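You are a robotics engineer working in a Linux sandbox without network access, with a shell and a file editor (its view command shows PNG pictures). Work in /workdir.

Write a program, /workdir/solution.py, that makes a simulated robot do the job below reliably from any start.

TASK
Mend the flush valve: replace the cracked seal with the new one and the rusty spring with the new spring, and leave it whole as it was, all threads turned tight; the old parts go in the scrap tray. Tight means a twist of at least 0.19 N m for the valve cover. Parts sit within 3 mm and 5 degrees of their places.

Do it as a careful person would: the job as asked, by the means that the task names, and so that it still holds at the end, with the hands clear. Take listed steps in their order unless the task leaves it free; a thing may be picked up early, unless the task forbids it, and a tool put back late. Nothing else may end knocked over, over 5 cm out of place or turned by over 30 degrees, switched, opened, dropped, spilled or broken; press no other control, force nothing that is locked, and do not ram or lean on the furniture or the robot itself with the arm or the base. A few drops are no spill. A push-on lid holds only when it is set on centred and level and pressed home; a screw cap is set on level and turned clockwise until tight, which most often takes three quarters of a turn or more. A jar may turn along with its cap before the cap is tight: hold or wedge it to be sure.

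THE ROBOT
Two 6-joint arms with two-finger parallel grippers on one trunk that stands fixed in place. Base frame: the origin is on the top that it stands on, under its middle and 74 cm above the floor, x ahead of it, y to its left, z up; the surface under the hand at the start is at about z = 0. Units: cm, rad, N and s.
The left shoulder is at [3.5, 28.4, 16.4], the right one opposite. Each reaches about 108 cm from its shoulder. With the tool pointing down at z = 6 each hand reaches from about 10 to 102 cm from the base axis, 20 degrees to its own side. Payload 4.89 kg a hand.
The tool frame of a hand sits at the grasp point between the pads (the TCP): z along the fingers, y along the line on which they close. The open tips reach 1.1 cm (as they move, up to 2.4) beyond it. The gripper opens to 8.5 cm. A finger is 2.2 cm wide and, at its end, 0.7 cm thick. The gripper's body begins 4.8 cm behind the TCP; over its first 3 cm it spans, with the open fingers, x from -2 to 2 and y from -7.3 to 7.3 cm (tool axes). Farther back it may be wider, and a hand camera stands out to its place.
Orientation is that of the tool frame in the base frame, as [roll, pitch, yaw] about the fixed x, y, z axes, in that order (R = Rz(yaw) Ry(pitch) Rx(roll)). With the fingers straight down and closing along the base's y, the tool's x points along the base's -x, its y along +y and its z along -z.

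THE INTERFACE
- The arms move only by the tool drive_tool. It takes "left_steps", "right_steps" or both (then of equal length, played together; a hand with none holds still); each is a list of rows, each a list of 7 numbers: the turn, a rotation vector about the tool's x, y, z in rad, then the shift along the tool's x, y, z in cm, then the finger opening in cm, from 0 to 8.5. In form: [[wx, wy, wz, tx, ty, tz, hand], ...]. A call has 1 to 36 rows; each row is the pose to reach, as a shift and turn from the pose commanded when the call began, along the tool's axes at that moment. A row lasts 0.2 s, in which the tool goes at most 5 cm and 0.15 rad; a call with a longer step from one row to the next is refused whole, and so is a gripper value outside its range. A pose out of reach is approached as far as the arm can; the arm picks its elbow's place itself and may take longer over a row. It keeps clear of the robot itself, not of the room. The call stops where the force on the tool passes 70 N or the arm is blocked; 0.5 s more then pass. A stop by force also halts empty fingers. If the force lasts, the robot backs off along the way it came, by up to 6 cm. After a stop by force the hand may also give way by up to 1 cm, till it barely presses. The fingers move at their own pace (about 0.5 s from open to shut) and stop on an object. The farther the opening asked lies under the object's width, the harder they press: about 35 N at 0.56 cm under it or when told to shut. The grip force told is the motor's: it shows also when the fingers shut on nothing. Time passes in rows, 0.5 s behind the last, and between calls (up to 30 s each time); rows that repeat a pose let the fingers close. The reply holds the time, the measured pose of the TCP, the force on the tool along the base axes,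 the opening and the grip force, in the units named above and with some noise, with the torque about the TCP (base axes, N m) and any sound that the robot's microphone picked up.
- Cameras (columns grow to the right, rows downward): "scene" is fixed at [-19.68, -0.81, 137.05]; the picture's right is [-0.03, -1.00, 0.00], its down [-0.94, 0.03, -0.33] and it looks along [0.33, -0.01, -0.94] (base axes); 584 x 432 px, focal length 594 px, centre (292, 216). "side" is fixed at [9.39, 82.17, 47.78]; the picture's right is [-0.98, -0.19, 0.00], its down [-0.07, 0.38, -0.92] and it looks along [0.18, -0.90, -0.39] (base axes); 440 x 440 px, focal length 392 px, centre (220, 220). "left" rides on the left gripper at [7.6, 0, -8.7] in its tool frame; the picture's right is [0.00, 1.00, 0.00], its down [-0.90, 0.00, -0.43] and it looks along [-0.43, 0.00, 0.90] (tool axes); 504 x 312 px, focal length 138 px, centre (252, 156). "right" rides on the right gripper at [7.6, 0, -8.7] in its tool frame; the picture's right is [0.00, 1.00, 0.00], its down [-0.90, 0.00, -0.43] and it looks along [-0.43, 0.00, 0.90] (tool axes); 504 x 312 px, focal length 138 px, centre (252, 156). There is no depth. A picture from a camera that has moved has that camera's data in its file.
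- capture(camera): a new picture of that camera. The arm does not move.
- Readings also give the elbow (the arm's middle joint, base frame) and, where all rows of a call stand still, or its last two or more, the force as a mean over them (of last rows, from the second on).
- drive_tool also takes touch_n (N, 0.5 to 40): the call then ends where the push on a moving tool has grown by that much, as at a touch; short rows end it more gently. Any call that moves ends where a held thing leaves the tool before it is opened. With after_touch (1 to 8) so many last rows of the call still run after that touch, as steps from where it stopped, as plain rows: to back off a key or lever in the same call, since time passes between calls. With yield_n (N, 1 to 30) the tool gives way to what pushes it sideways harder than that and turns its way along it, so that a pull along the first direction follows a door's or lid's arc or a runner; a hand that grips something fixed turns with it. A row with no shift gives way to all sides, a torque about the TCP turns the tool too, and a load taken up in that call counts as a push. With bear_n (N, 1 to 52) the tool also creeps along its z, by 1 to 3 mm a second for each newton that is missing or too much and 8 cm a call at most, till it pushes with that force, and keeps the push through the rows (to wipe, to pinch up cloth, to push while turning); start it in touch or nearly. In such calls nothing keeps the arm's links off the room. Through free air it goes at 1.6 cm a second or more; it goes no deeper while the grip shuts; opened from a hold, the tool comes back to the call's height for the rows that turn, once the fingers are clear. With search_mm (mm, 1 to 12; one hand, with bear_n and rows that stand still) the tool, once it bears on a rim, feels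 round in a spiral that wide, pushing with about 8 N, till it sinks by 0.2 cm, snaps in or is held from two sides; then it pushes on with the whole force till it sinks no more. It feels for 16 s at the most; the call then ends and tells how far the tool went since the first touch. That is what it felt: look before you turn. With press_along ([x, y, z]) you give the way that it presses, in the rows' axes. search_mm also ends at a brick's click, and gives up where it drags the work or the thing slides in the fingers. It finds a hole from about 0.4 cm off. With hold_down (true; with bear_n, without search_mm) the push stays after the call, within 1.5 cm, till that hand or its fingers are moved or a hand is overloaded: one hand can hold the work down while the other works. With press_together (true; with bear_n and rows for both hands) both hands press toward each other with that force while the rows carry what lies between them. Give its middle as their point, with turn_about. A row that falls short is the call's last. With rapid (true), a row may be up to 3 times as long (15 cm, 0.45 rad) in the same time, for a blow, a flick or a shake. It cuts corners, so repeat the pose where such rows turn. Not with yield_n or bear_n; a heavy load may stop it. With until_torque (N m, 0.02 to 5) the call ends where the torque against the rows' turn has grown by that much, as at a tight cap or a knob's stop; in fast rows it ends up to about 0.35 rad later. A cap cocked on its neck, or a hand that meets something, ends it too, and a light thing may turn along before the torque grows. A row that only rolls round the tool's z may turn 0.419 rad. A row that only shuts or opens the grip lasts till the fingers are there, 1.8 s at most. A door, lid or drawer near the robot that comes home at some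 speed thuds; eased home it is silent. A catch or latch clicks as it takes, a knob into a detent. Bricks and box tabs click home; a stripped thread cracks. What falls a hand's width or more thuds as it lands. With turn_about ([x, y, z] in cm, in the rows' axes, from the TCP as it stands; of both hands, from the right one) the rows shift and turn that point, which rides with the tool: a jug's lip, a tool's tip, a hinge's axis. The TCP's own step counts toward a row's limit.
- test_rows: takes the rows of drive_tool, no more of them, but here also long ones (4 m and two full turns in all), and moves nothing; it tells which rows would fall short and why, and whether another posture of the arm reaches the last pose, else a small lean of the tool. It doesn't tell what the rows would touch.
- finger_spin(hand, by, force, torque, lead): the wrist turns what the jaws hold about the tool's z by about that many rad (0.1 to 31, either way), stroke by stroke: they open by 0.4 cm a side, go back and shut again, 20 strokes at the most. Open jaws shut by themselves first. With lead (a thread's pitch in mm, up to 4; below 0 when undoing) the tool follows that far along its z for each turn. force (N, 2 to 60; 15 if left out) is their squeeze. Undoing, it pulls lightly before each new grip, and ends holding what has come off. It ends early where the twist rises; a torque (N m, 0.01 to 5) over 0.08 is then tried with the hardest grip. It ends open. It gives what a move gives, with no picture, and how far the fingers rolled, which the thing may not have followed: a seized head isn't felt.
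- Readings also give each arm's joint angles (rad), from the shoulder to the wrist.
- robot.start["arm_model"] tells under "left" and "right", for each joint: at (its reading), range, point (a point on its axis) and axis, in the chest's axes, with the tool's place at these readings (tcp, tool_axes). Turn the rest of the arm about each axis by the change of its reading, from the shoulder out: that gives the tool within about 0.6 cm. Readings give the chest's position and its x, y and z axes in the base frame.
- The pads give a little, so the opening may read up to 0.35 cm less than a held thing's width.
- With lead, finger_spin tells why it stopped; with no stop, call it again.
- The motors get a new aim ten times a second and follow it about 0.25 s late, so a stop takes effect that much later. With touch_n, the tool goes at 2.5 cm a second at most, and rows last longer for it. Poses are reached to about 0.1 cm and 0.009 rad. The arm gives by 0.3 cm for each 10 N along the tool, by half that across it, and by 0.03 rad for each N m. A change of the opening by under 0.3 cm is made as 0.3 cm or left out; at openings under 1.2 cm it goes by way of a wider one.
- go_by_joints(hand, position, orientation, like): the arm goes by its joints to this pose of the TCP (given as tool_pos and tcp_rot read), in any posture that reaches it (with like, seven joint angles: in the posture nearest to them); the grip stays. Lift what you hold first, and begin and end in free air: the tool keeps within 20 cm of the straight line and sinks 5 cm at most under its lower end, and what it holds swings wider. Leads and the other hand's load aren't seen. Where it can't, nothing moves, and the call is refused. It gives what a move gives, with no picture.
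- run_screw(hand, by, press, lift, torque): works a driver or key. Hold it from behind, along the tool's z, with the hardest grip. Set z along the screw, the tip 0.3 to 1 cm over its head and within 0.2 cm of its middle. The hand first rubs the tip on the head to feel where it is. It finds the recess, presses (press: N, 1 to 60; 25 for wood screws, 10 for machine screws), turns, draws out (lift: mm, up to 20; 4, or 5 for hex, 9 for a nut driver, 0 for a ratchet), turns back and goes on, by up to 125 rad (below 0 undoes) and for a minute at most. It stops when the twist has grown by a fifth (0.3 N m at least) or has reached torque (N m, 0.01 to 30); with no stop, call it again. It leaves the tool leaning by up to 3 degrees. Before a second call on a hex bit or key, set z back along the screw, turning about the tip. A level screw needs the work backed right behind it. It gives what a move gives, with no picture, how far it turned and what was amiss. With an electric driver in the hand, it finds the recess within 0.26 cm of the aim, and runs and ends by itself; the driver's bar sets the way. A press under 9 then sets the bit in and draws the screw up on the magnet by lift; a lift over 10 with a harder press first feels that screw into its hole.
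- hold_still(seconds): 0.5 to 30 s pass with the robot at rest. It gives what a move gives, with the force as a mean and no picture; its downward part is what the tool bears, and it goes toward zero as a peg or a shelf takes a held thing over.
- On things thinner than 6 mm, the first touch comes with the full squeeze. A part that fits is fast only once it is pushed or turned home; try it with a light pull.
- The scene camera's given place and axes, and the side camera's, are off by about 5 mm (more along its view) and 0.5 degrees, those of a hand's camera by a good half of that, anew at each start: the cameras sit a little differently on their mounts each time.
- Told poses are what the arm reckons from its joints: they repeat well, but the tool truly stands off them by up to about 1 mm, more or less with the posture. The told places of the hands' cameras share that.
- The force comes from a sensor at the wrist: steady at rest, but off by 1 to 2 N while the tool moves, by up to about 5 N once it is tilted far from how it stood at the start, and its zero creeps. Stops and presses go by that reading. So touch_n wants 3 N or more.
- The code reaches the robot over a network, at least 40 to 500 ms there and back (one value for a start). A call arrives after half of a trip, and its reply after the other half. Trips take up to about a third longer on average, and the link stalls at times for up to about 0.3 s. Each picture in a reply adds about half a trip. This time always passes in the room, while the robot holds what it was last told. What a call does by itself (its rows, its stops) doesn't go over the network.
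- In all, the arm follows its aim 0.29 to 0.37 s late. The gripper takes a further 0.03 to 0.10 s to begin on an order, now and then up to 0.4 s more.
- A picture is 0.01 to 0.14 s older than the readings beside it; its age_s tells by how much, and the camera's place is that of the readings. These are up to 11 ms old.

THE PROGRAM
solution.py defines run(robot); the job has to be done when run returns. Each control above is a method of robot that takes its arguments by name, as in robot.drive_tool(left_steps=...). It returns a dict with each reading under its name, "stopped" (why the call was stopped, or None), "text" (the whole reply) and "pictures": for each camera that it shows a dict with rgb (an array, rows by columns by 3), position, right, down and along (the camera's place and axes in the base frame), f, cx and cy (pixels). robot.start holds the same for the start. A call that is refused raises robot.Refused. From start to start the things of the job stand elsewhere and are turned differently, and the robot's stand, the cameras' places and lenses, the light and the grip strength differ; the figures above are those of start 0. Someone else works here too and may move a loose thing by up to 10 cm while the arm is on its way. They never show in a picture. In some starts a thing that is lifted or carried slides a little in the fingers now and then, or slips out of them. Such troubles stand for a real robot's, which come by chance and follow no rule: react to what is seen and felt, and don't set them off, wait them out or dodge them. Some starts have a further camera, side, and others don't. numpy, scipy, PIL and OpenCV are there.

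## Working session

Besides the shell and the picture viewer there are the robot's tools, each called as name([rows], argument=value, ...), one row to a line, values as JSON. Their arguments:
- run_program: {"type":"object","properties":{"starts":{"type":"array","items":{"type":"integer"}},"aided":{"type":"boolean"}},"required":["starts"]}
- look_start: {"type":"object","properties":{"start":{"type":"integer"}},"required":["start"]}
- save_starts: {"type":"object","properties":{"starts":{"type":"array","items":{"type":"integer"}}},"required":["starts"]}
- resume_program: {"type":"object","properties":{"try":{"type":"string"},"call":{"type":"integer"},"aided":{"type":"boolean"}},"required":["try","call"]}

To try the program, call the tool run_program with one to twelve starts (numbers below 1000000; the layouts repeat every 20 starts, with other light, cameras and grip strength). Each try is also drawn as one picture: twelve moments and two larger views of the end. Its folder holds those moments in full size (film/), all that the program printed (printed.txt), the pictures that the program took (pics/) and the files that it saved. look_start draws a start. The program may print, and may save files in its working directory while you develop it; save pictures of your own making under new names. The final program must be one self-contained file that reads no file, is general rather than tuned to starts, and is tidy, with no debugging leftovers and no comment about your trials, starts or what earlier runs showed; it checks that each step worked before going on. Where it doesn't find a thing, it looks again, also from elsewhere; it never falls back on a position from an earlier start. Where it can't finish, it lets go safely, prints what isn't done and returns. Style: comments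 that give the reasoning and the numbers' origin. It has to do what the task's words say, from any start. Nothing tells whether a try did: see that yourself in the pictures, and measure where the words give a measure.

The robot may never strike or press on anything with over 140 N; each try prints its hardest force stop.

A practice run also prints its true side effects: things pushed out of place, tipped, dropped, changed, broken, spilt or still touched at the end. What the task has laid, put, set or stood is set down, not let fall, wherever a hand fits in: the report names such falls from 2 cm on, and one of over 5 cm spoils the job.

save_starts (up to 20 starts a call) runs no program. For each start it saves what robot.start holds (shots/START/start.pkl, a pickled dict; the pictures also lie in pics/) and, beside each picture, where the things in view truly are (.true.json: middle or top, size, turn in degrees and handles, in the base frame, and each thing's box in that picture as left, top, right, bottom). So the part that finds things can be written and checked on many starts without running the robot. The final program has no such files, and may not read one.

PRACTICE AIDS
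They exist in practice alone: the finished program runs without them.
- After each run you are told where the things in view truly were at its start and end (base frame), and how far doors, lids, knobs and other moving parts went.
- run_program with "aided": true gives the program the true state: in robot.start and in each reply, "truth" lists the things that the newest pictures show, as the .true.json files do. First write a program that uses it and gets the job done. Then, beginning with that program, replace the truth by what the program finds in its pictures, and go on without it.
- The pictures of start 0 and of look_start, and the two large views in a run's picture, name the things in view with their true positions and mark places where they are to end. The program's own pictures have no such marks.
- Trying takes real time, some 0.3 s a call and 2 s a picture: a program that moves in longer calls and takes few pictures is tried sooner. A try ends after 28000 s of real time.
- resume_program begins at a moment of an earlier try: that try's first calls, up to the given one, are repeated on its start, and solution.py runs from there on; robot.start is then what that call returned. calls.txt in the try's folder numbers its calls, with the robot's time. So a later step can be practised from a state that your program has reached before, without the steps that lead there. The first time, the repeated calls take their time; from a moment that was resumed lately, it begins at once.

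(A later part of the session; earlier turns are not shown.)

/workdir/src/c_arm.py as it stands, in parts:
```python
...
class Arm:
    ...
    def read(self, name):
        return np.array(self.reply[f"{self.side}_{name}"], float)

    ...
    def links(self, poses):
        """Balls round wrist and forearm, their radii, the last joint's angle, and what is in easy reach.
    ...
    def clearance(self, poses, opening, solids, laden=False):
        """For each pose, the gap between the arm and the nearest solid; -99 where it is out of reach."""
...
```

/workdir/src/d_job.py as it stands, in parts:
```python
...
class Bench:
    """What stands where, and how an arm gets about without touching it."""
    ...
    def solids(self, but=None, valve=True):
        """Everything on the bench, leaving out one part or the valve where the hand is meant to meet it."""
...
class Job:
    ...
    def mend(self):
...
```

```bash
cd /workdir; cat src/c_arm.py
```

```text
# ------------------------------------------------------------------------------ parts and arms

class Part:
    """A round part of the valve. Its place is the middle of its underside."""

    def __init__(self, name, width, height, seat, colour, where="stem", bore=0.9, tips=None):
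        self.name, self.width, self.height, self.bore = name, width, height, bore
        self.seat = seat            # the height of its underside in the whole valve
        self.colour = colour
        self.where = where          # "stem", "bench", "hand" or "tray"
        self.place = None
        self.sure = False           # whether it is known to be at that place still
        self.lean = LEAN if tips is None else 0.0
        self.opening = min(width + 1.8, WIDE)
        reach = tip_reach(width)
        if tips is None:
            # The pads' lowest corner stays 0.2 cm (twice the arm's error) over the part below, and
            # 0.15 cm behind the axis, where the pads cover the part evenly to both sides.
            corner = np.array([-PAD, 0, reach])
            self.hold = corner + np.array([0.15, 0, -0.2]) @ tool_axes([0, 0, 0, 0, LEAN])
        else:
            self.hold = np.array([0, 0, reach + tips])      # tips: their height over its underside

    def solid(self):
        return Solid(self.place, self.place[2] + self.height, self.width / 2 + 0.1)


class Arm:
    """One arm: its moves, the room that it takes up, and its camera."""

    def __init__(self, robot, side):
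        self.robot, self.side = robot, side
        self.mirror = np.array([1, 1 if side == "right" else -1, 1])
        self.base = np.add(robot.start["chest position"], robot.start["arm_model"][side]["point"][0])
        self.load, self.hold, self.load_width = None, None, 0.0
        self.opening = WIDE
        self.mount, self.bolts, self.stems = np.zeros(6), [], None
        self.reply = robot.start
        self.axes = self.read_axes()

    def read(self, name):
        return np.array(self.reply[f"{self.side}_{name}"], float)

    def read_axes(self):
        return Rotation.from_euler("xyz", self.read("tcp_rot")).as_matrix()

    @property
    def pose(self):
        x, y, z = self.axes.T
        return np.array([*self.read("tool_pos"), np.arctan2(y[0], -y[1]), np.arctan2(x[2], -z[2])])

    def load_place(self):
        return self.read("tool_pos") + self.read_axes() @ self.hold

    def in_tool(self, point):
        return (point - self.read("tool_pos")) @ self.read_axes()

    # Moving

    def rows_for(self, poses):
        origin = self.read("tool_pos")
        return [[*Rotation.from_matrix(self.axes.T @ tool_axes(pose)).as_rotvec(),
                 *((pose[:3] - origin) @ self.axes), self.opening] for pose in poses]

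    def send(self, rows, **options):
        """Play the rows, and tell whether the touch or twist that was asked for ended them."""
        if self.reply["time_s"] > TIME_LIMIT:
            raise GiveUp("it has taken too long")
        try:
            self.reply = self.robot.drive_tool(**{f"{self.side}_steps": np.array(rows, float).tolist()}, **options)
        except self.robot.Refused as refusal:
            raise NoWay(f"a move was refused: {refusal}") from None
        # Rows count from the commanded axes, which no reading tells. So they are reckoned along, and
        # drawn toward the readings, which scatter round them by 0.009 rad; a stop sets them anew.
        reckoned = self.axes @ Rotation.from_rotvec(rows[-1][:3]).as_matrix()
        off = Rotation.from_matrix(reckoned.T @ self.read_axes()).as_rotvec()
        self.axes = reckoned @ Rotation.from_rotvec(off * (1 if np.linalg.norm(off) > 0.03 else 0.1)).as_matrix()
        if self.load and self.read("finger_gap") < self.load_width - 0.5:
            raise Slipped(f"the {self.load.name} has slipped out of the fingers")
        if any("out of reach" in key for key in self.reply):
            raise NoWay(f"the {self.side} arm fell short of a pose")
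        if self.reply["stopped"] and not options:
            raise Setback(self.reply["stopped"])
        return bool(self.reply["stopped"])

    def move(self, *poses, step=FAST, **options):
        """Go straight from pose to pose. Corners are given twice, since the arm lags and would cut them."""
        start, path = self.pose, []
        start[3] = poses[0][3] - wrap(poses[0][3] - start[3])
        for pose in poses:
            path += path[-1:] + between(start, pose, step, TURN_STEP)
            start = pose
        return any(self.send(self.rows_for(path[k:k + MAX_ROWS]), **options) for k in range(0, len(path), MAX_ROWS))

    def plumb(self, *legs, **options):
        """Go straight up or down, by legs of (rise, step)."""
        path = [self.pose]
        for rise, step in legs:
            path += between(path[-1], path[-1] + rise * RISE, step, TURN_STEP)
        return any(self.send(self.rows_for(path[k:k + MAX_ROWS]), **options) for k in range(1, len(path), MAX_ROWS))

    def roll(self, angle, rise=0.0, step=ROLL_STEP, **options):
        """Turn the upright hand about its axis, anticlockwise from above for angles over 0."""
        count = max(int(np.ceil(abs(angle) / step)), 1)
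        shares = np.arange(1, min(count, MAX_ROWS) + 1) / count
        return self.send([[0, 0, -angle * s, 0, 0, -rise * s, self.opening] for s in shares], **options)

    def set_fingers(self, opening):
        self.opening = opening
        self.send([[0, 0, 0, 0, 0, 0, opening]])

    def grip(self, part, hold, widths=None):
        """Take hold of the part, and check by the opening that it is there."""
        least, most = widths or (part.width, part.width)
        self.set_fingers(max(least - 0.8, 0))       # 0.56 cm under its width gives the full force
        width = float(self.read("finger_gap"))
        if not least - 0.35 < width < most + 0.35:
            self.set_fingers(part.opening)
            raise Setback(f"the fingers shut to {width:.1f} cm, so they haven't got the {part.name}")
        self.load, self.hold, self.load_width = part, hold, width
        part.where = "hand"

    def release(self, where, opening=None):
        part, place = self.load, self.load_place()
        part.where, part.place, part.sure, self.load = where, place, True, None
        self.set_fingers(opening or part.opening)

    def reaches(self, poses):
        """Whether the robot finds the way in reach and clear of itself."""
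        start, path = self.pose, []
        for pose in poses:
            path += between(start, pose, 30, 0.6)
            start = pose
        try:
            reply = self.robot.test_rows(**{f"{self.side}_steps": np.array(self.rows_for(path)).tolist()})
        except self.robot.Refused:
            return False
        return "fall short" not in reply["text"]

    # The room that it takes up

    def links(self, poses):
        """Balls round wrist and forearm, their radii, the last joint's angle, and what is in easy reach.

        By the arm model: the wrist's middle lies 24.2 cm behind the TCP and 13.4 cm beside the
        arm's plane, the joint before it 10 cm further back; upper arm 42.5 cm, forearm 39.2 cm.
        The left arm is reckoned as the mirror image of the right.
        """
        axes = tool_axes(poses)
        x, z = axes[..., 0] * self.mirror, axes[..., 2] * self.mirror
        wrist = (poses[:, :3] - self.base) * self.mirror - 24.2 * z
        span = np.hypot(wrist[:, 0], wrist[:, 1])
        ahead = heading(np.arctan2(wrist[:, 1], wrist[:, 0]) - np.arcsin(13.4 / np.maximum(span, 13.4)))
        aside = np.cross(UP, ahead)
        pivot = np.cross(z, aside)
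        pivot /= np.linalg.norm(pivot, axis=1, keepdims=True)
        end = wrist - 10 * pivot - 13.4 * aside
        length = np.linalg.norm(end, axis=1)
        slope = np.arctan2(end[:, 2], (end * ahead).sum(1))
        slope += np.arccos(np.clip((42.5 ** 2 + length ** 2 - 39.2 ** 2) / (2 * 42.5 * length), -1, 1))
        elbow = 42.5 * (np.cos(slope)[:, None] * ahead + np.sin(slope)[:, None] * UP)
        balls = [wrist, wrist - 3 * z, wrist - 5 * pivot, wrist - 11 * pivot, end + 7 * aside, end - 2 * aside]
        balls += [end + share * (elbow - end) for share in np.linspace(0.1, 1, 7)]
        twist = np.arctan2((np.cross(x, pivot) * z).sum(1), -(pivot * x).sum(1))
        # Away from the folded and stretched arm, and from the last joint's stop at 3.05 rad.
        easy = (span > 16.5) & (length > 14) & (length < 80) & (np.abs(twist) < 2.95)
        return np.stack(balls, 1) * self.mirror + self.base, np.full(len(balls), 5.5), twist, easy

    def hand_balls(self, opening):
        """Balls (x, y, z, radius) that fill fingers, gripper and camera, in the tool's frame."""
        tip, half = tip_reach(opening), opening / 2
        finger = [(x, half + 0.4, tip - back, 0.5) for x in (-0.7, 0.7) for back in (0.45, 1.4)]
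        finger += [(0, half + 0.9, tip - 2.8, 1.3), (0, half + 1.3, tip - 4.6, 1.7), (0, half + 1.2, tip - 6.4, 2.0),
                   (0, half / 2 + 2.6, -8.0, 2.3)]
        body = [(0, 0, -6.8, 2.0), (0, 0, -11, 4.2), (-3.6, 0, -9.5, 2.4), (0, 0, -15, 4.6), (0, 0, -19.5, 4.8),
                (8.2, 0, -10, 2.2), (5.5, 0, -11.5, 1.5)]
        return np.array(finger + [(x, -y, z, r) for x, y, z, r in finger] + body)

    def clearance(self, poses, opening, solids, laden=False):
        """For each pose, the gap between the arm and the nearest solid; -99 where it is out of reach."""
        poses, hand = np.array(poses), self.hand_balls(opening)
        if laden:
            hand = np.vstack([hand, [*self.hold, self.load.width / 2]])
        links, radii, _, easy = self.links(poses)
        balls = np.concatenate([poses[:, None, :3] + hand[:, :3] @ tool_axes(poses).transpose(0, 2, 1), links], 1)
        gaps = np.min([solid.distance(balls) for solid in solids], axis=0) - np.r_[hand[:, 3], radii]
        return np.where(easy, gaps.min(1), -99)

    # Its camera

    def view(self, picture):
        """The picture as a View, with the hand's own outline marked as covered."""
        view = View(picture, self.mount)
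        opening = float(self.read("finger_gap"))
        tip, half = tip_reach(opening), opening / 2
        slices = [(PAD, half, half + 0.8, tip), (1.4, half, half + 2.6, tip - 3.6), (2.0, half - 1, half + 3.4, tip - 6),
                  (2.0, 0, 6.5, -8.5)]
        pieces = [[(x, sign * y, z) for wide, *ys, z in pair for x in (-wide, wide) for y in ys]
                  for pair in zip(slices, slices[1:]) for sign in (-1, 1)]
        pieces.append([(x, y, z) for wide, z in ((2.0, -4.8), (4.0, -8.5)) for x in (-wide, wide) for y in (-4, 4)])
        for piece in pieces:
            view.shade(view.covered, self.read("tool_pos") + np.array(piece) @ self.read_axes().T)
        return view

    def look(self):
        self.reply = self.robot.capture(camera=self.side)
        return self.view(self.reply["pictures"][self.side])

    def learn(self, view, middle, yaw):
        """Add the bolts that the view shows, and fit the camera's mount and the valve's axis to all so far.

        The axis is fitted once for the upright hand and once for the leaning one, because the arm
        truly stands off its readings by up to 0.1 cm, according to its posture. Returns the plate's yaw.
        """
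        leaning = int(self.pose[4] > LEAN / 2)
        for index, guess in enumerate(middle + turned(BOLTS, yaw)):
            pixel = find_bolt(view, guess)
            if pixel is not None:
                self.bolts.append((view.told, leaning, index, (pixel - view.centre) / view.focal))

        def misfit(x):
            # All in units of their spread: mount 0.005 rad and 0.3 cm, postures 0.05 cm, bolts 0.15 px.
            errors = [x[:3] / 0.005, x[3:6] / 0.3, (x[6:8] - x[8:10]) / 0.05, x[6:8] - middle[:2], x[10:] - yaw]
            corners = turned(BOLTS, x[10])
            for told, posture, k, ray in self.bolts:
                axes, eye = corrected(*told, x)
                local = axes @ (at_height(x[6 + 2 * posture:], 0) + corners[k] - eye)
                errors.append((local[:2] / local[2] - ray) * view.focal / 0.15)
            return np.concatenate(errors)

        fit = least_squares(misfit, np.r_[self.mount, middle[:2], middle[:2], yaw], loss="soft_l1", f_scale=1.5).x
        self.mount, self.stems = fit[:6], (at_height(fit[6:], 0), at_height(fit[8:], 0))
        return fit[10]

    def stem(self, part, z):
        """The point of the valve's axis at that height, for the posture in which the part is held."""
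        return at_height(self.stems[int(part.lean > 0)], z)
```

```bash
cd /workdir; head -c 29000 src/d_job.py
```

```text
# ------------------------------------------------------------------------------------ the job

class Bench:
    """What stands where, and how an arm gets about without touching it."""

    def __init__(self, robot, parts):
        self.robot, self.parts = robot, parts
        self.valve = self.tray = self.leaflet = None    # each (middle, yaw)
        self.pipe_sides = (-1, 1)
        self.ground = plane([30, 0, 0], 60, 1.0)
        self.bare = np.zeros(self.ground.shape[:2], bool)

    def fixed_views(self):
        """New pictures from the cameras that don't ride on a hand."""
        views = []
        for name in ("scene", "side"):
            if name in self.robot.start["pictures"]:
                try:
                    views.append(View(self.robot.capture(camera=name)["pictures"][name]))
                except Setback:
                    pass
        return views

    def valve_solids(self, stack=True):
        middle, yaw = self.valve
        solids = [Solid(middle, PLATE[2] + 0.25, size=PLATE, yaw=yaw), Solid(middle, 8.5, 2.9)]
        # The inlet pipe stands 8 cm out of the body, across the plate.
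        solids += [Solid(middle + side * 4 * heading(yaw + np.pi / 2), 7.3, size=(3.2, 8), yaw=yaw, bottom=3.6)
                   for side in self.pipe_sides]
        return solids + [Solid(middle, 15.7, 2.9), Solid(middle, 18.9, 1.7)] * stack

    def tray_solids(self):
        """The tray's four walls."""
        middle, yaw = self.tray
        return [Solid(middle + (TRAY[k % 2] / 2 - 0.2) * heading(yaw + k * np.pi / 2), TRAY[2],
                      size=(0.4, TRAY[1 - k % 2]), yaw=yaw + k * np.pi / 2) for k in range(4)]

    def solids(self, but=None, valve=True):
        """Everything on the bench, leaving out one part or the valve where the hand is meant to meet it."""
        # The foot, bracket and pole of the robot's head, and the feet of its arms.
        solids = [Solid([0, 0], 8, 4.7), Solid([-0.5, 0], 11.5, size=(15, 5), bottom=8), Solid([0, 0], 30, 1.5)]
        solids += [Solid(model["point"][0], 22, 7.0) for model in self.robot.start["arm_model"].values()]
        if self.valve and valve:
            solids += self.valve_solids()
        if self.tray:
            solids += self.tray_solids()
        if self.leaflet:
            # Its slope as a flight of steps; the prop reaches 5 cm further back.
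            (middle, yaw), (width, depth, height) = self.leaflet, LEAFLET
            for share in np.arange(8) / 8:
                front, back = (share - 0.5) * depth, depth / 2 + 5
                solids.append(Solid(middle + (front + back) / 2 * heading(yaw), (share + 1 / 8) * height, 1.0,
                                    size=(back - front, width), yaw=yaw))
        return solids + [part.solid() for part in self.parts
                         if part is not but and part.where in ("bench", "tray") and part.sure]

    def screens(self, but):
        """The solids that can hide a part or be taken for it. It may lie on the low plate, so not that."""
        return [solid for solid in self.solids(but) if solid.top > PLATE[2] + 0.3 or solid.radius > 0]

    def sightings(self, views, part, near, reach):
        """Places where the part seems to be, likeliest first. Bare mat there in another view speaks against one."""
        screens, found = self.screens(part), []
        for view in views:
            for doubt, place, _ in find_blobs(view, part, near, reach, screens):
                patch = plane(at_height(place, part.height / 2), 2.5, 0.25)     # the cameras differ by up to 2 cm
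                doubt += sum(other.shows(patch, screens).all() and mat(other.tones(patch)).mean() > 0.98
                             for other in views)
                if doubt < 2 and apart(place, near) < reach:
                    found.append((doubt, place))
        return [place for _, place in sorted(found, key=lambda item: item[0])]

    def review(self, view):
        """Note the bare ground that the view shows, and follow up parts that someone has moved."""
        self.bare |= mat(view.tones(self.ground)) & view.shows(self.ground)
        for part in self.parts:
            if part.where != "bench" or part.place is None:
                continue
            top = plane(part.place + part.height * UP, part.width / 2 + 0.5, 0.2)
            if (apart(part.place, view.eye) < 1.2 * (view.eye[2] - part.height)
                    and view.shows(top, self.screens(part)).all() and mat(view.tones(top)).mean() > 0.95):
                part.sure = False
            if not part.sure:
                for place in self.sightings([view], part, part.place, 13)[:1]:
                    part.place, part.sure = place, True

    def parking_places(self, arm, part):
        """Bare spots for the part, best first: near the valve, with room for the hand all round."""
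        room = cv2.distanceTransform(cv2.medianBlur(np.uint8(self.bare), 3), cv2.DIST_L2, 5)
        cost = apart(self.ground, self.valve[0]) + 2 * np.maximum(28 - apart(self.ground, arm.base), 0)
        cost += 2 * np.maximum(14 - self.ground[..., 0], 0) + 2 * np.maximum(apart(self.ground, arm.base) - 65, 0)
        for solid in self.solids(part):
            gap = solid.level_distance(self.ground)
            room = np.minimum(room, gap)
            cost += 3 * np.maximum(part.width / 2 + (9 if max(solid.top, part.height) > 5 else 6) - gap, 0)
        cost[room < part.width / 2 + 3.5] = np.inf
        places = []
        while len(places) < 6 and np.isfinite(cost.min()):
            places.append(self.ground.reshape(-1, 3)[cost.argmin()])
            cost[apart(self.ground, places[-1]) < 6] = np.inf
        return places

    def route(self, arm, goal):
        """Poses that lead up, across and down to the goal, 2 cm clear of all things; None if there are none."""
        start, solids = arm.pose, self.solids()
        turn = wrap(goal[3] - start[3])
        lowest = max(start[2], goal[2])
        # Nothing loose is taller than the cover, so going over that height misses what was moved unseen.
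        if apart(start, goal) > 9:
            lowest = max(lowest, 10 + (np.linalg.norm(arm.hold) if arm.load else 2.5))
        for swing in (0, 14):       # a way that bends outward keeps off the robot's own feet
            for angle in (turn, turn - np.copysign(2 * np.pi, turn)):
                for height in np.arange(lowest, max(lowest, 44) + 1, 4):
                    first, last = np.r_[start[:2], height, start[3:]], np.r_[goal[:2], height, start[3] + angle, goal[4]]
                    bend = (first + last) / 2 + [swing, 0, 0, 0, 0]
                    poses = np.array([first] + between(first, bend, 2, 0.15) + between(bend, last, 2, 0.15))
                    if not arm.links(poses)[3].all() or np.abs(np.diff(arm.links(poses)[2])).max() > 1:
                        continue
                    gaps = arm.clearance(poses, arm.opening, solids, laden=arm.load is not None)
                    # It may begin or end closer to something, but not come closer on the way.
                    ends = [gap for gap, pose in ((gaps[0], start), (gaps[-1], goal)) if height < pose[2] + 1]
                    if gaps.min() >= min([2.0] + ends) - 0.05:
                        return [first] + [bend] * bool(swing) + [last, np.r_[goal[:3], last[3:]]]
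        return None

    def approach(self, arm, choices, opening, solids):
        """Go to the first pose of the best choice (a list of poses for the work there), and return it.

        Best is the one with most room, up to 2.5 cm, and then the one with least turning of the wrist.
        """
        twist_now = arm.links(arm.pose[None])[2][0]
        ranked = []
        for poses in choices:
            dense = np.array(poses[:1] + [p for a, b in zip(poses, poses[1:]) for p in between(a, b, 2.5, 0.3)])
            over = np.array([poses[0] + rise * RISE for rise in np.arange(0, max(22 - poses[0][2], 1), 4)])
            gap = arm.clearance(np.vstack([dense, over]), opening, solids).min()
            twist = arm.links(dense)[2]
            if gap > 0.15:
                ranked.append((min(gap, 2.5) - 0.3 * abs(twist[0] - twist_now)
                               - max(np.abs(twist).max() - 2.0, 0), poses))
        for _, poses in sorted(ranked, key=lambda item: -item[0])[:24]:
            way = self.route(arm, poses[0])
            if way:
                poses = [pose + (way[-1][3] - poses[0][3]) * ROLL for pose in poses]
                # The work is tried 0.5 cm to each side as well, since the last look may shift it.
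                sways = [poses[-1] + [*(0.5 * side), 0, 0] for side in heading(np.arange(4) * np.pi / 2)]
                if arm.reaches(way + poses[1:] + sways):
                    if arm.load is None:
                        arm.opening = opening
                    arm.move(*way)
                    return poses
        raise NoWay(f"the {arm.side} arm finds no clear way")


BEARINGS = np.radians(np.arange(0, 360, 15))
OVER_STEM = STEM_TOP + 0.8      # where a held part's underside is clear of the stem


class Job:
    def __init__(self, robot):
        self.robot = robot
        self.button = Part("push button", 3.4, 2.3, 16.5, grey, tips=0.35)
        self.cover = Part("valve cover", 5.5, 8.3, 7.3, grey, tips=4.6)    # leaves 1 cm between stem and palm
        self.retainer = Part("spring retainer", 2.55, 1.0, 14.0, blue)
        self.old_spring = Part("rusty spring", 1.85, 2.0, 12.0, rust, bore=1.3)
        self.strainer = Part("strainer", 3.05, 1.1, 10.9, white)
        self.piston = Part("piston", 3.55, 1.4, 9.5, brass)
        self.old_seal = Part("cracked seal", 3.8, 1.0, 8.5, grey)
        self.new_seal = Part("new seal", 3.8, 1.0, 8.5, red, where="bench")
        self.new_spring = Part("new spring", 1.85, 2.0, 12.0, grey, where="bench", bore=1.3)
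        self.steps = [(self.button, "bench"), (self.cover, "bench"), (self.retainer, "bench"),
                      (self.old_spring, "tray"), (self.strainer, "bench"), (self.piston, "bench"),
                      (self.old_seal, "tray")]
        self.steps += [(part, "stem") for part in (self.new_seal, self.piston, self.strainer, self.new_spring,
                                                   self.retainer, self.cover, self.button)]
        self.done = 0
        self.bench = Bench(robot, list(dict.fromkeys(part for part, _ in self.steps)))
        self.arm, self.idle = Arm(robot, "right"), Arm(robot, "left")

    # Finding things

    def rest(self, arm):
        """Send the arm up and ahead of its own shoulder, out of the other's way."""
        place = arm.base + np.array([44, 13.4, 34]) * arm.mirror
        self.bench.approach(arm, [[np.r_[place, np.pi, 0]]], WIDE, self.bench.solids())

    def change_arms(self):
        self.rest(self.arm)
        self.arm, self.idle = self.idle, self.arm

    def look_down(self, point, height):
        """A picture from that height, plumb over the point."""
        choices = [[pose_for(at_height(point, height), EYE, bearing, 0.0)] for bearing in BEARINGS]
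        self.bench.approach(self.arm, choices, WIDE, self.bench.solids())
        return self.arm.look()

    def sweep(self):
        """Pictures from high over one part of the bench after another."""
        for point in ((25, 0), (28, -20), (28, 20), (45, 0), (40, -38), (40, 38), (12, -14), (12, 14)):
            try:
                yield self.look_down(point, 42)
            except NoWay:
                continue

    def survey(self):
        """Find valve, tray, leaflet and new parts, and choose the arm."""
        bench, pictures = self.bench, self.robot.start["pictures"]
        views = [View(pictures["scene"])] + [arm.view(pictures[arm.side]) for arm in (self.arm, self.idle)]
        bench.leaflet = find_leaflet(views)
        bench.valve = find_rectangle(views, navy, PLATE, [30, 0, PLATE[2]], 55)
        bench.tray = find_rectangle(views, orange, TRAY, [30, 0, TRAY[2] / 2], 55)
        # The free ground is on the side away from the tray, so the arm of that side does the work.
        if bench.valve and bench.tray and bench.tray[0][1] < bench.valve[0][1]:
            self.arm, self.idle = self.idle, self.arm
        self.rest(self.idle)
        sweep = self.sweep()
        while not (bench.valve and bench.tray):
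            view = next(sweep, None)
            if view is None:
                raise GiveUp("the valve or the scrap tray is nowhere to be seen")
            bench.valve = bench.valve or find_rectangle([view], navy, PLATE, [30, 0, PLATE[2]], 55)
            bench.tray = bench.tray or find_rectangle([view], orange, TRAY, [30, 0, TRAY[2] / 2], 55)
        close = self.gauge()
        bench.leaflet = find_leaflet(views + close)
        middle, yaw = bench.valve
        ends = {side: plane(at_height(middle + side * 6.5 * heading(yaw + np.pi / 2), 5.5), 0.6, 0.3) for side in (-1, 1)}
        bench.pipe_sides = [min(ends, key=lambda side: sum(
            (mat(view.tones(ends[side])) & view.shows(ends[side])).mean() for view in views[:1] + close))]
        for part in (self.new_seal, self.new_spring):
            for place in bench.sightings(views[:1] + close, part, middle, 42)[:1]:
                part.place, part.sure = place, True
        for view in views + close:
            bench.bare |= mat(view.tones(bench.ground)) & view.shows(bench.ground)

    def roll_room(self):
        """How far the upright hand can roll from here, clockwise (below 0) and anticlockwise."""
        arm, solids = self.arm, self.bench.solids(valve=False)
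        limits = []
        for sense in (-1, 1):
            angles = sense * np.arange(0, 6, 0.1)
            clear = arm.clearance(arm.pose + angles[:, None] * ROLL, WIDE, solids) > 1
            angles = angles[np.logical_and.accumulate(clear)]
            limits.append(next((a for a in angles[::-4] if arm.reaches([arm.pose + a * ROLL])), 0.0))
        return limits

    def gauge(self):
        """Measure the valve's axis for this arm. Seen from all round it, the camera's own error cancels."""
        arm, bench = self.arm, self.bench
        over = at_height(bench.valve[0], 23.5)      # the open tips pass 3.5 cm over the button
        bench.approach(arm, [[np.r_[over, bearing, 0]] for bearing in BEARINGS], WIDE, bench.solids())
        low, high = self.roll_room()
        span = min(high - low, 1.5 * np.pi)
        views = []
        for angle in [(low + high + span) / 2] + [-span / 3] * 3:
            arm.roll(angle)
            views.append(arm.look())
        plate = find_rectangle(views, navy, PLATE, at_height(over, PLATE[2]), 14)
        if plate is None:
            raise Setback("the valve isn't where it seemed to be")
        arm.bolts = []
        for view in views:
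            yaw = arm.learn(view, *plate)
        if len(arm.bolts) < 6:
            arm.stems = None
            raise Setback("too few of the valve's bolts can be seen")
        bench.valve = arm.stems[0], yaw
        for view in views:
            view.axes, view.eye = corrected(*view.told, arm.mount)
        return views

    def leads(self, part):
        """Places to look for the part: where it was, then what ever wider looks suggest."""
        bench = self.bench
        if part.sure:
            yield part.place
        part.sure = False
        if part.place is not None:
            last = part.place
            try:
                yield from bench.sightings([self.look_down(last, 34)], part, last, 24)[:2]
            except NoWay:
                pass
        yield from bench.sightings(bench.fixed_views(), part, bench.valve[0], 55)[:3]
        for view in self.sweep():
            yield from bench.sightings([view] + bench.fixed_views()[:1], part, view.eye, 40)[:2]

    def hover(self, part, place):
        """Bring the camera 16 cm plumb over the place, turned so that the hand can go on to grip there."""
        choices = []
        for bearing in BEARINGS:
            low = pose_for(place, part.hold, bearing, part.lean)
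            look = pose_for(place + (part.height + 16) * UP, EYE, bearing, part.lean)
            choices.append([look, np.r_[low[:2], look[2:]], low])
        self.bench.approach(self.arm, choices, part.opening, self.bench.solids(part))
        return self.arm.look()

    def locate(self, part):
        """Find the part and end with the camera plumb over it. From there its outline is a true circle."""
        tried = []
        for place in self.leads(part):
            if any(apart(place, other) < 2 for other in tried):
                continue
            tried.append(place)
            for _ in range(4):
                part.place, part.sure = place, True
                view = self.hover(part, place)
                blobs = find_blobs(view, part, place, 14, self.bench.screens(part))
                if not blobs:
                    break
                offset, place = apart(blobs[0][1], place), blobs[0][1]
                if offset < 1.0:
                    top, clear = find_circle(view, at_height(place, part.height), self.radii(part), 0.6)
                    print(f"  sees the {part.name} at {np.round(top[:2], 2)}, doubt {blobs[0][0]:.2f} clear {clear:.2f}")
                    self.bench.review(view)
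                    part.place, part.sure = at_height(top, 0), True
                    return
            part.sure = False
        raise GiveUp(f"the {part.name} is nowhere to be seen")

    @staticmethod
    def radii(part):
        return np.r_[part.bore / 2 + np.array([-0.08, 0]), part.width / 2 + np.array([-0.24, -0.16, -0.08, 0, 0.08])]

    # Taking parts

    def go_over_stem(self, part):
        """Bring the hand over the stem, turned so that it can go down to the part's seat."""
        arm = self.arm
        hold = arm.hold if arm.load else part.hold
        choices = [[pose_for(arm.stem(part, z), hold, bearing, part.lean) for z in (OVER_STEM + 1.5 * (not arm.load), part.seat)]
                   for bearing in BEARINGS]
        return self.bench.approach(arm, choices, part.opening, self.bench.solids(valve=False))[0][3]

    def take_off(self, part):
        """Lift the topmost part off the stem."""
        arm = self.arm
        bearing = self.go_over_stem(part)
        if part.lean:
            view = arm.look()
            arm.learn(view, *self.bench.valve)
            self.bench.review(view)
        low = pose_for(arm.stem(part, part.seat), part.hold, bearing, part.lean)
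        if arm.move(low, step=BRISK, touch_n=6):
            raise Setback(f"the hand met something on its way down to the {part.name}")
        if part is self.cover:
            self.unscrew()
        else:
            arm.grip(part, arm.in_tool(arm.stem(part, part.seat)) * [1, 0, 1])
        if part is self.button:
            arm.plumb((1.2, 0.3))       # a push fit: the arm's give makes this up to 40 N
        if arm.plumb((OVER_STEM - arm.load_place()[2], BRISK), touch_n=15):
            raise Setback(f"the {part.name} sticks on the stem")

    def unscrew(self):
        """Undo the cover stroke by stroke, rising with its thread, till a light pull lifts it."""
        arm, cover = self.arm, self.cover
        back, ahead = self.roll_room()
        stroke, undone = ahead - back, 0.0
        for _ in range(12):
            arm.roll(back)
            arm.grip(cover, cover.hold)
            rise = min(PITCH * stroke / (2 * np.pi), max(THREAD - undone, 0))
            arm.roll(stroke, rise)
            undone += PITCH * stroke / (2 * np.pi)
            if undone > THREAD:
                level = arm.pose[2]
                if not arm.plumb((0.8, 0.2), touch_n=10):       # its weight is 2.4 N
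                    return
                arm.plumb((level - arm.pose[2], BRISK))
            arm.release("stem")
            back = -stroke
        raise Setback("the valve cover doesn't come off")

    def pick_up(self, part):
        """Take the part from the bench."""
        arm = self.arm
        self.locate(part)
        low = pose_for(part.place, part.hold, arm.pose[3], part.lean)
        above = low + (min(part.height, 3.7) + 0.8) * RISE      # fingertips just over its top
        arm.move(np.r_[low[:2], arm.pose[2], low[3:]], above)
        if arm.move(low, step=0.35, touch_n=4):
            raise Setback(f"the hand met something on its way down to the {part.name}")
        arm.grip(part, arm.in_tool(part.place) * [1, 0, 1])

    # Putting parts down

    def lower_onto(self, floor):
        """Lower the held part till it rests, and check that it does so at the floor's height."""
        arm = self.arm
        if not arm.plumb((floor + 0.6 - arm.load_place()[2], BRISK), (-1.2, GENTLE), touch_n=3.5):
            raise Setback(f"the {arm.load.name} found nothing to rest on")
        print(f"  rests at {arm.load_place()[2] - floor:.2f}")
        if arm.load_place()[2] > floor + 0.8:
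            raise Setback(f"something is in the way under the {arm.load.name}")

    def park(self):
        """Stand the held part on a bare spot of the bench."""
        arm, part = self.arm, self.arm.load
        for place in self.bench.parking_places(arm, part):
            choices = [[pose_for(place + z * UP, arm.hold, bearing, part.lean) for z in (3, 0)] for bearing in BEARINGS]
            try:
                self.bench.approach(arm, choices, part.opening, self.bench.solids())
            except NoWay:
                continue
            self.lower_onto(0)
            arm.release("bench")
            part.place[2] = 0
            return
        raise NoWay(f"there is no room for the {part.name}")

    def find_tray(self):
        """Look at the tray again on the way to it, since it is loose and may have been moved."""
        arm, bench = self.arm, self.bench
        # From 10 cm short of it, so that the fingers don't hide it.
        choices = [[pose_for(at_height(bench.tray[0] - 10 * heading(bearing), 26), EYE, bearing, arm.pose[4])]
                   for bearing in BEARINGS]
        bench.approach(arm, choices, arm.opening, bench.solids())
        view = arm.look()
        tray = find_rectangle([view], orange, TRAY, at_height(bench.tray[0], 0.8 * TRAY[2]), 24)
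        tray = tray or find_rectangle([view] + bench.fixed_views(), orange, TRAY, [30, 0, TRAY[2] / 2], 55)
        if tray is None:
            raise Setback("the scrap tray can't be seen")
        bench.tray = tray

    def scrap(self):
        """Set the held part down in the tray, where the fingers have most room to open."""
        arm, part = self.arm, self.arm.load
        self.find_tray()
        middle, yaw = self.bench.tray
        opening = arm.load_width + 1.0
        choices = [[pose_for(at_height(middle + along * heading(yaw), z), arm.hold, yaw + bearing, part.lean)
                    for z in (TRAY[2] + 1, TRAY_FLOOR)] for along in (-3.3, -2, 2, 3.3) for bearing in BEARINGS[::2]]
        self.bench.approach(arm, choices, opening, self.bench.solids())
        self.lower_onto(TRAY_FLOOR)
        arm.release("tray", opening)

    def over_tip(self, part, shift=np.zeros(3)):
        arm = self.arm
        arm.move(pose_for(arm.stem(part, STEM_TOP + 0.5) + shift, arm.hold, arm.pose[3], part.lean))

    def fit_ring(self):
        """Thread the held ring on the stem and lead it down to its seat."""
        arm, part = self.arm, self.arm.load
        top = arm.load_place() + part.height * UP
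        seen, clear = find_circle(arm.look(), top, self.radii(part), 0.7)
        print(f"  in the hand {np.round(turned(seen - top, -arm.pose[3])[:2], 2)} clear {clear:.2f}")
        if clear > 0.3:
            arm.hold = arm.in_tool(seen - part.height * UP)
        self.over_tip(part)
        if arm.plumb((-1.1, 0.15), touch_n=4):
            raise Setback(f"the {part.name} doesn't go on the stem")
        touched = arm.plumb((part.seat + 0.5 - arm.load_place()[2], BRISK), (-1.0, GENTLE), touch_n=5)
        print(f"  seated at {arm.load_place()[2] - part.seat:.2f} {touched}")
        if not touched or arm.load_place()[2] > part.seat + 0.3:
            raise Setback(f"the {part.name} doesn't reach its seat")
        arm.release("stem")

    def fit_cover(self):
        """Set the cover on its thread and turn it clockwise till it is tight."""
        arm, cover = self.arm, self.cover
        ahead, back = self.roll_room()
        arm.roll(back)
        self.over_tip(cover)
        start = cover.seat + THREAD
        arm.plumb((start + 2.8 - arm.load_place()[2], BRISK), (-3.3, 0.2), touch_n=6)
        print(f"  cover rests at {arm.load_place()[2]:.2f}")
        if arm.load_place()[2] > start + 0.25:
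            raise Setback("the valve cover doesn't go down on its thread")
        stroke = back - ahead
        for _ in range(12):
            tight = arm.roll(-stroke, bear_n=5, until_torque=TIGHT)
            print(f"  cover at {arm.load_place()[2]:.2f} twist {arm.read('torque')} {tight}")
            arm.release("stem")
            if tight:
                return
            arm.roll(stroke)
            arm.grip(cover, cover.hold)
        raise Setback("the valve cover doesn't get tight")

    def fit_button(self):
        """Press the button home on the stem's tip and try it with a light pull."""
        arm, button = self.arm, self.button
        self.over_tip(button)
        arm.plumb((-2.0, GENTLE), touch_n=4)
        print(f"  button touches at {arm.load_place()[2]:.2f}", arm.reply.get("heard"))
        arm.plumb((-1.8, GENTLE), touch_n=26)
        print(f"  button pressed to {arm.load_place()[2]:.2f}", arm.reply.get("heard"), arm.read("wrist_force"))
        arm.release("stem")

    # The whole

    def transfer(self, part, goal):
        """Bring one part to the bench, the tray or the stem, trying again after each setback."""
        for _ in range(4):
            try:
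                if self.arm.stems is None:
                    self.gauge()
                if part.where == "stem":
                    self.take_off(part)
                elif part.where != "hand":
                    self.pick_up(part)
                if goal == "bench":
                    self.park()
                elif goal == "tray":
                    self.scrap()
                else:
                    self.go_over_stem(part)
                    {self.cover: self.fit_cover, self.button: self.fit_button}.get(part, self.fit_ring)()
                    self.arm.plumb((STEM_TOP + 5 - self.arm.pose[2], FAST))
                return
            except Setback as setback:
                print(f"Setback: {setback}.")
                self.recover(setback)
        raise GiveUp(f"the {part.name} can't be brought to the {goal}")

    def recover(self, setback):
        """Get to a state from which the step can be begun again: hand empty and clear."""
        arm = self.arm
        if isinstance(setback, Slipped):
            part, place = arm.load, arm.load_place()
            on_stem = apart(place, self.bench.valve[0]) < 0.6 and place[2] < STEM_TOP
            arm.release("stem" if on_stem else "bench")
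            part.place[2], part.sure = 0, False
        if apart(arm.pose, self.bench.valve[0]) < 3:
            low = arm.load_place()[2] if arm.load else arm.pose[2] - 4
            arm.plumb((max(OVER_STEM - low, 0), BRISK), touch_n=20)
        else:
            arm.plumb((3, FAST))
        if arm.load:
            self.park()
        if isinstance(setback, NoWay):
            self.change_arms()

    def mend(self):
        self.survey()
        for part, goal in self.steps:
            self.transfer(part, goal)
            self.done += 1
            print(f"{self.arm.reply['time_s']:.0f} s: the {part.name} is {'in' if goal == 'tray' else 'on'} the {goal}.")
        self.rest(self.arm)


def run(robot):
    job = Job(robot)
    try:
        job.mend()
        print("The valve is mended.")
    except (GiveUp, Setback) as reason:
        print(f"Giving up: {reason}.")
```

```bash
cd /workdir; tail -c +29001 src/d_job.py | tail -20; cat dev/fake.py; cat dev/wrap.py; cat dev/mont.py; cat dev/t1.py
```

```text
# A kinematic stand-in for the robot, to catch slips in the planning code without spending simulator time.
import pickle,json,time,sys,glob
exec(''.join(open(f).read() for f in sorted(glob.glob('src/*.py'))))
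class Fake:
    class Refused(Exception): pass
    def __init__(s,k):
        s.start=pickle.load(open(f'shots/{k}/start.pkl','rb')); s.o={a:b for a,b in s.start.items()}; s.n=0
    def drive_tool(s,**kw):
        side='left' if 'left_steps' in kw else 'right'; rows=np.array(kw[side+'_steps']); assert len(rows)<=36
        d=np.diff(np.vstack([np.zeros(7),rows]),axis=0); assert np.linalg.norm(d[:,3:6],axis=1).max()<=5
        Rs=Rotation.from_rotvec(np.vstack([np.zeros(3),rows[:,:3]])); w=(Rs[:-1].inv()*Rs[1:]).as_rotvec()
        assert np.linalg.norm(w,axis=1).max()<=(0.419 if abs(w[:,:2]).max()<1e-6 else 0.15)
        R=Rotation.from_euler('xyz',s.o[side+'_tcp_rot']); o=dict(s.o)
        o[side+'_tool_pos']=s.o[side+'_tool_pos']+R.apply(rows[-1,3:6]); o[side+'_tcp_rot']=(R*Rs[-1]).as_euler('xyz')
        o[side+'_finger_gap']=rows[-1,6]+0.8; o['time_s']+=0.2*len(rows)+0.7; s.n+=1
        fn=[sys._getframe(i).f_code.co_name for i in range(1,6)]
        o['stopped']='touch' if ('lower_onto' in fn or kw.get('touch_n')==5 or 'until_torque' in kw) else None
        s.o=o; return o
    def test_rows(s,**kw): assert len(list(kw.values())[0])<=36; return dict(text='')
if __name__=='__main__':
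  for k in map(int,sys.argv[1:]):
    T={t['name']:t for t in json.load(open(f'shots/{k}/pics/000_scene.true.json'))['things']}
    r=Fake(k); j=Job(r); b=j.bench; t0=time.time()
    V=[View(r.start['pictures']['scene'])]+[a.view(r.start['pictures'][a.side]) for a in(j.arm,j.idle)]
    b.leaflet=find_leaflet(V); b.valve=(at_height(T['valve cover']['centre'],0),np.pi/2); b.tray=(at_height(T['scrap']['top'],0),np.pi/2); b.pipe_sides=[-1 if k!=16 else 1]
    for v in V: b.bare|=mat(v.tones(b.ground))&v.shows(b.ground)
    for p in(j.new_seal,j.new_spring): p.place=at_height(T[p.name]['centre'],0); p.sure=True
    for a in(j.arm,j.idle): a.stems=(b.valve[0],)*2
    if k==16: j.arm,j.idle=j.idle,j.arm
    Arm.look=lambda s:V[0]; Arm.learn=lambda *a:None; Bench.review=lambda *a:None
    Job.survey=lambda s:s.rest(s.idle); Job.locate=lambda s,p:s.hover(p,p.place) and None
    find_rectangle=lambda *a:b.tray; find_circle=lambda v,g,*a:(g,1)
    msgs=[]; _p=print; print=lambda *a:msgs.append(str(a[0]))
    parks=[]; rel=Arm.release
    def rr(s,w,*a):
        if w=='bench': parks.append(np.round(s.load_place()[:2]).astype(int).tolist())
        rel(s,w,*a)
    Arm.release=rr
    try: j.mend()
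    except (GiveUp,Setback) as e: msgs.append('Setback GIVEUP '+str(e))
    Arm.release=rel; print=_p
    print(k,j.done,'t',round(r.o['time_s']),'calls',r.n,'cpu',round(time.time()-t0),parks,[m for m in msgs if 'Setback' in m])


# ---- development wrapper: logging and watchdog only
import time as _t, pickle as _pk, sys as _sys, signal as _sg, traceback as _tb, builtins as _bi
cv2.setNumThreads(1)
_LOG=[]; _T0=_t.time(); _LIMIT=2400; _sg.alarm(_LIMIT+200); _out=open('log.txt','w')
def print(*a): _bi.print(f'[{len(_LOG)}]',*a,file=_out,flush=True)
class _Spy:
    def __init__(s,r): s.r=r; s.start=r.start; s.Refused=r.Refused
    def __getattr__(s,n):
        f=getattr(s.r,n)
        def call(**kw):
            if _t.time()-_T0>_LIMIT: raise RuntimeError('watchdog')
            t=_t.time(); o=f(**kw)
            st=[x.name for x in _tb.extract_stack()[:-1] if x.filename.endswith('solution.py') and x.name not in('run','mend','<genexpr>','send')]
            e={k:v for k,v in o.items() if k not in('text','pictures')}
            e['pictures']={c:dict(p,rgb=cv2.imencode('.png',p['rgb'])[1]) for c,p in o['pictures'].items()}
            _LOG.append(dict(n=n,kw=kw,o=e,st=st,t=t-_T0,dt=_t.time()-t))
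            s.truth=o.pop('truth',None) or getattr(s,'__dict__').get('truth')
            return o
        return call
_run=run
def run(robot):
    try: _run(_Spy(robot))
    except BaseException: print(_tb.format_exc()); _bi.print('CRASH')
    finally:
        _pk.dump((robot.start,_LOG),open('log.pkl','wb')); _bi.print('real',round(_t.time()-_T0),'cpu',round(_t.process_time()),open('log.txt').read().splitlines()[-1:])
import sys,numpy as np
import os
if os.path.exists(sys.argv[1]): os.remove(sys.argv[1])
from PIL import Image, ImageDraw
# mont.py out cols scale [crop l,t,r,b|-] files...
out,cols,sc,crop=sys.argv[1],int(sys.argv[2]),float(sys.argv[3]),sys.argv[4]
ims=[]
for f in sys.argv[5:]:
    im=Image.open(f).convert('RGB')
    if crop!='-': im=im.crop(tuple(map(int,crop.split(','))))
    im=im.resize((int(im.width*sc),int(im.height*sc)),Image.BICUBIC)
    ImageDraw.Draw(im).text((3,3),'/'.join(f.split('/')[-2:])[-34:-4],fill=(255,255,0))
    ims.append(im)
w=max(i.width for i in ims);h=max(i.height for i in ims)
M=Image.new('RGB',(w*cols,h*((len(ims)+cols-1)//cols)))
for k,i in enumerate(ims): M.paste(i,(k%cols*w,k//cols*h))
M.save(out)
import pickle,json,time,glob
exec(open('src/a_head.py').read()+open('src/b_vision.py').read())
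np.set_printoptions(precision=2, suppress=True, linewidth=200)
class P:
    def __init__(s,w,h,c): s.width,s.height,s.colour=w,h,c
for s in range(20):
    d=pickle.load(open(f'shots/{s}/start.pkl','rb')); T={t['name']:t for t in json.load(open(f'shots/{s}/pics/000_scene.true.json'))['things']}
    t=time.time()
    V=[]
    for c in('scene','left','right'):
        try: V.append(View(d['pictures'][c]))
        except Setback: print('no bench',c)
    def err(r,n):
        if r is None: return None
        if n not in T: return r
        return (r[0]-T[n].get('centre',T[n].get('top')))[:2], int(np.degrees(r[1]))-int(T[n]['yaw'])
    pl=find_rectangle(V,navy,PLATE,[30,0,.8],55); tr=find_rectangle(V,orange,TRAY,[30,0,1.5],55); t1=time.time(); lf=find_leaflet(V); t2=time.time()
    out=[]
    for n,p in(('new seal',P(3.8,1,red)),('new spring',P(1.8,2,grey))):
        b=find_blobs(V[0],p,[30,0,0],55,[Solid(pl[0],.8,size=PLATE,yaw=pl[1]),Solid(pl[0],19,2.9),Solid(pl[0],7.3,size=(3.2,16),yaw=pl[1],bottom=3.8),Solid([0,0],8,4.7)])
        out.append([(round(float(x[0]),1),round(float(apart(x[1],T[n]['centre'])),1)) for x in b[:3]])
    print(s,err(pl,'valve cover'),err(tr,'scrap'),err(lf,'leaflet'),out,'%.1f %.1f %.1f'%(t1-t,t2-t1,time.time()-t2))
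```

View /workdir/start0/pics/000_scene.png

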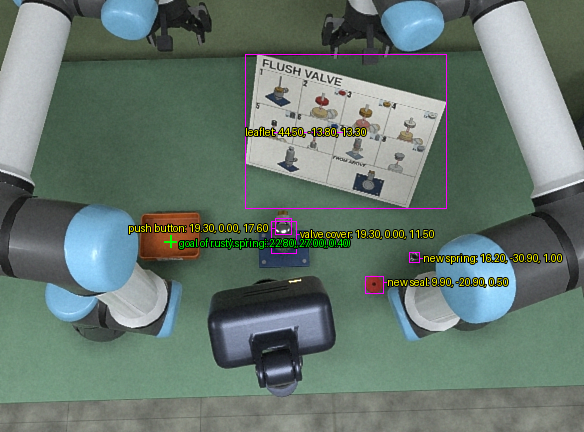

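```bash
cd /workdir; cat > /tmp/dbg.py <<'E'
import sys
src=open('dev/fake.py').read()
src=src.replace("    try: j.mend()","""    ro=Bench.route
    def rr2(s,arm,goal):
        w=ro(s,arm,goal)
        if w is None:
            st=arm.pose
            _p('noroute',j.done,np.round(st,2),np.round(goal,2),[ (int(h),bool(arm.links((st*[1,1,0,1,1]+h*RISE)[None])[3][0]),round(float(arm.links((st*[1,1,0,1,1]+h*RISE)[None])[2][0]),2),round(float(arm.clearance((st*[1,1,0,1,1]+h*RISE)[None],arm.opening,s.solids())[0]),1)) for h in (st[2],15,22,30)], round(float(arm.links(goal[None])[2][0]),2))
        return w
    Bench.route=rr2
    try: j.mend()""")
exec(src)
E
python3 /tmp/dbg.py 0 2>&1 | cut -c1-230 | head -12; python3 /tmp/dbg.py 10 2>&1 | cut -c1-330 | head -12
```

```text
noroute 4 [22.8  24.45  2.56 -1.57  0.66] [19.3   0.71 22.6   4.71  0.66] [(2, True, -0.29, 0.3), (15, True, -0.29, 8.1), (22, True, -0.29, 10.7), (30, False, -0.29, -99.0)] -0.37
noroute 4 [22.8  24.45  2.56 -1.57  0.66] [19.48  0.68 22.6   4.45  0.66] [(2, True, -0.29, 0.3), (15, True, -0.29, 8.1), (22, True, -0.29, 10.7), (30, False, -0.29, -99.0)] -0.21
noroute 4 [22.8  24.45  2.56 -1.57  0.66] [19.65  0.61 22.6   4.19  0.66] [(2, True, -0.29, 0.3), (15, True, -0.29, 8.1), (22, True, -0.29, 10.7), (30, False, -0.29, -99.0)] -0.05
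noroute 4 [22.8  24.45  2.56 -1.57  0.66] [19.12  0.68 22.6   4.97  0.66] [(2, True, -0.29, 0.3), (15, True, -0.29, 8.1), (22, True, -0.29, 10.7), (30, False, -0.29, -99.0)] -0.55
noroute 4 [22.8  24.45  2.56 -1.57  0.66] [19.8   0.5  22.6   3.93  0.66] [(2, True, -0.29, 0.3), (15, True, -0.29, 8.1), (22, True, -0.29, 10.7), (30, False, -0.29, -99.0)] 0.1
noroute 4 [22.8  24.45  2.56 -1.57  0.66] [18.95  0.61 22.6   5.24  0.66] [(2, True, -0.29, 0.3), (15, True, -0.29, 8.1), (22, True, -0.29, 10.7), (30, False, -0.29, -99.0)] -0.75
noroute 4 [22.8  24.45  2.56 -1.57  0.66] [19.91  0.35 22.6   3.67  0.66] [(2, True, -0.29, 0.3), (15, True, -0.29, 8.1), (22, True, -0.29, 10.7), (30, False, -0.29, -99.0)] 0.25
noroute 4 [22.8  24.45  2.56 -1.57  0.66] [19.98  0.18 22.6   3.4   0.66] [(2, True, -0.29, 0.3), (15, True, -0.29, 8.1), (22, True, -0.29, 10.7), (30, False, -0.29, -99.0)] 0.41
noroute 4 [22.8  24.45  2.56 -1.57  0.66] [20.01 -0.   22.6   3.14  0.66] [(2, True, -0.29, 0.3), (15, True, -0.29, 8.1), (22, True, -0.29, 10.7), (30, False, -0.29, -99.0)] 0.59
noroute 4 [22.8  24.45  2.56 -1.57  0.66] [19.98 -0.18 22.6   2.88  0.66] [(2, True, -0.29, 0.3), (15, True, -0.29, 8.1), (22, True, -0.29, 10.7), (30, False, -0.29, -99.0)] 0.79
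noroute 4 [22.8  24.45  2.56 -1.57  0.66] [19.91 -0.35 22.6   2.62  0.66] [(2, True, -0.29, 0.3), (15, True, -0.29, 8.1), (22, True, -0.29, 10.7), (30, False, -0.29, -99.0)] 1.02
noroute 4 [22.8  24.45  2.56 -1.57  0.66] [19.8  -0.5  22.6   2.36  0.66] [(2, True, -0.29, 0.3), (15, True, -0.29, 8.1), (22, True, -0.29, 10.7), (30, False, -0.29, -99.0)] 1.29
noroute 3 [24.49 -4.27 21.16 -1.83  0.66] [38.07 24.75 14.47  3.4   0.66] [(21, True, -0.31, -0.2), (15, True, -0.31, -2.5), (22, True, -0.31, 0.6), (30, True, -0.31, 8.6)] 0.47
noroute 6 [24.77 -4.53 21.04 -2.36  0.66] [38.07 24.75 14.47  3.4   0.66] [(21, True, -0.0, -0.2), (15, True, -0.0, -1.6), (22, True, -0.0, 0.7), (30, True, -0.0, 8.7)] 0.47
10 10 t 268 calls 106 cpu 2 [[24, -19], [37, -21], [20, 8], [34, 7], [14, 15]] ['Setback: the right arm finds no clear way.', 'Setback: the left arm finds no clear way.', 'Setback: the right arm finds no clear way.', 'Setback: the left arm finds no clear way.', "Setback GIVEUP the new spring can't be brought to the stem"]
```

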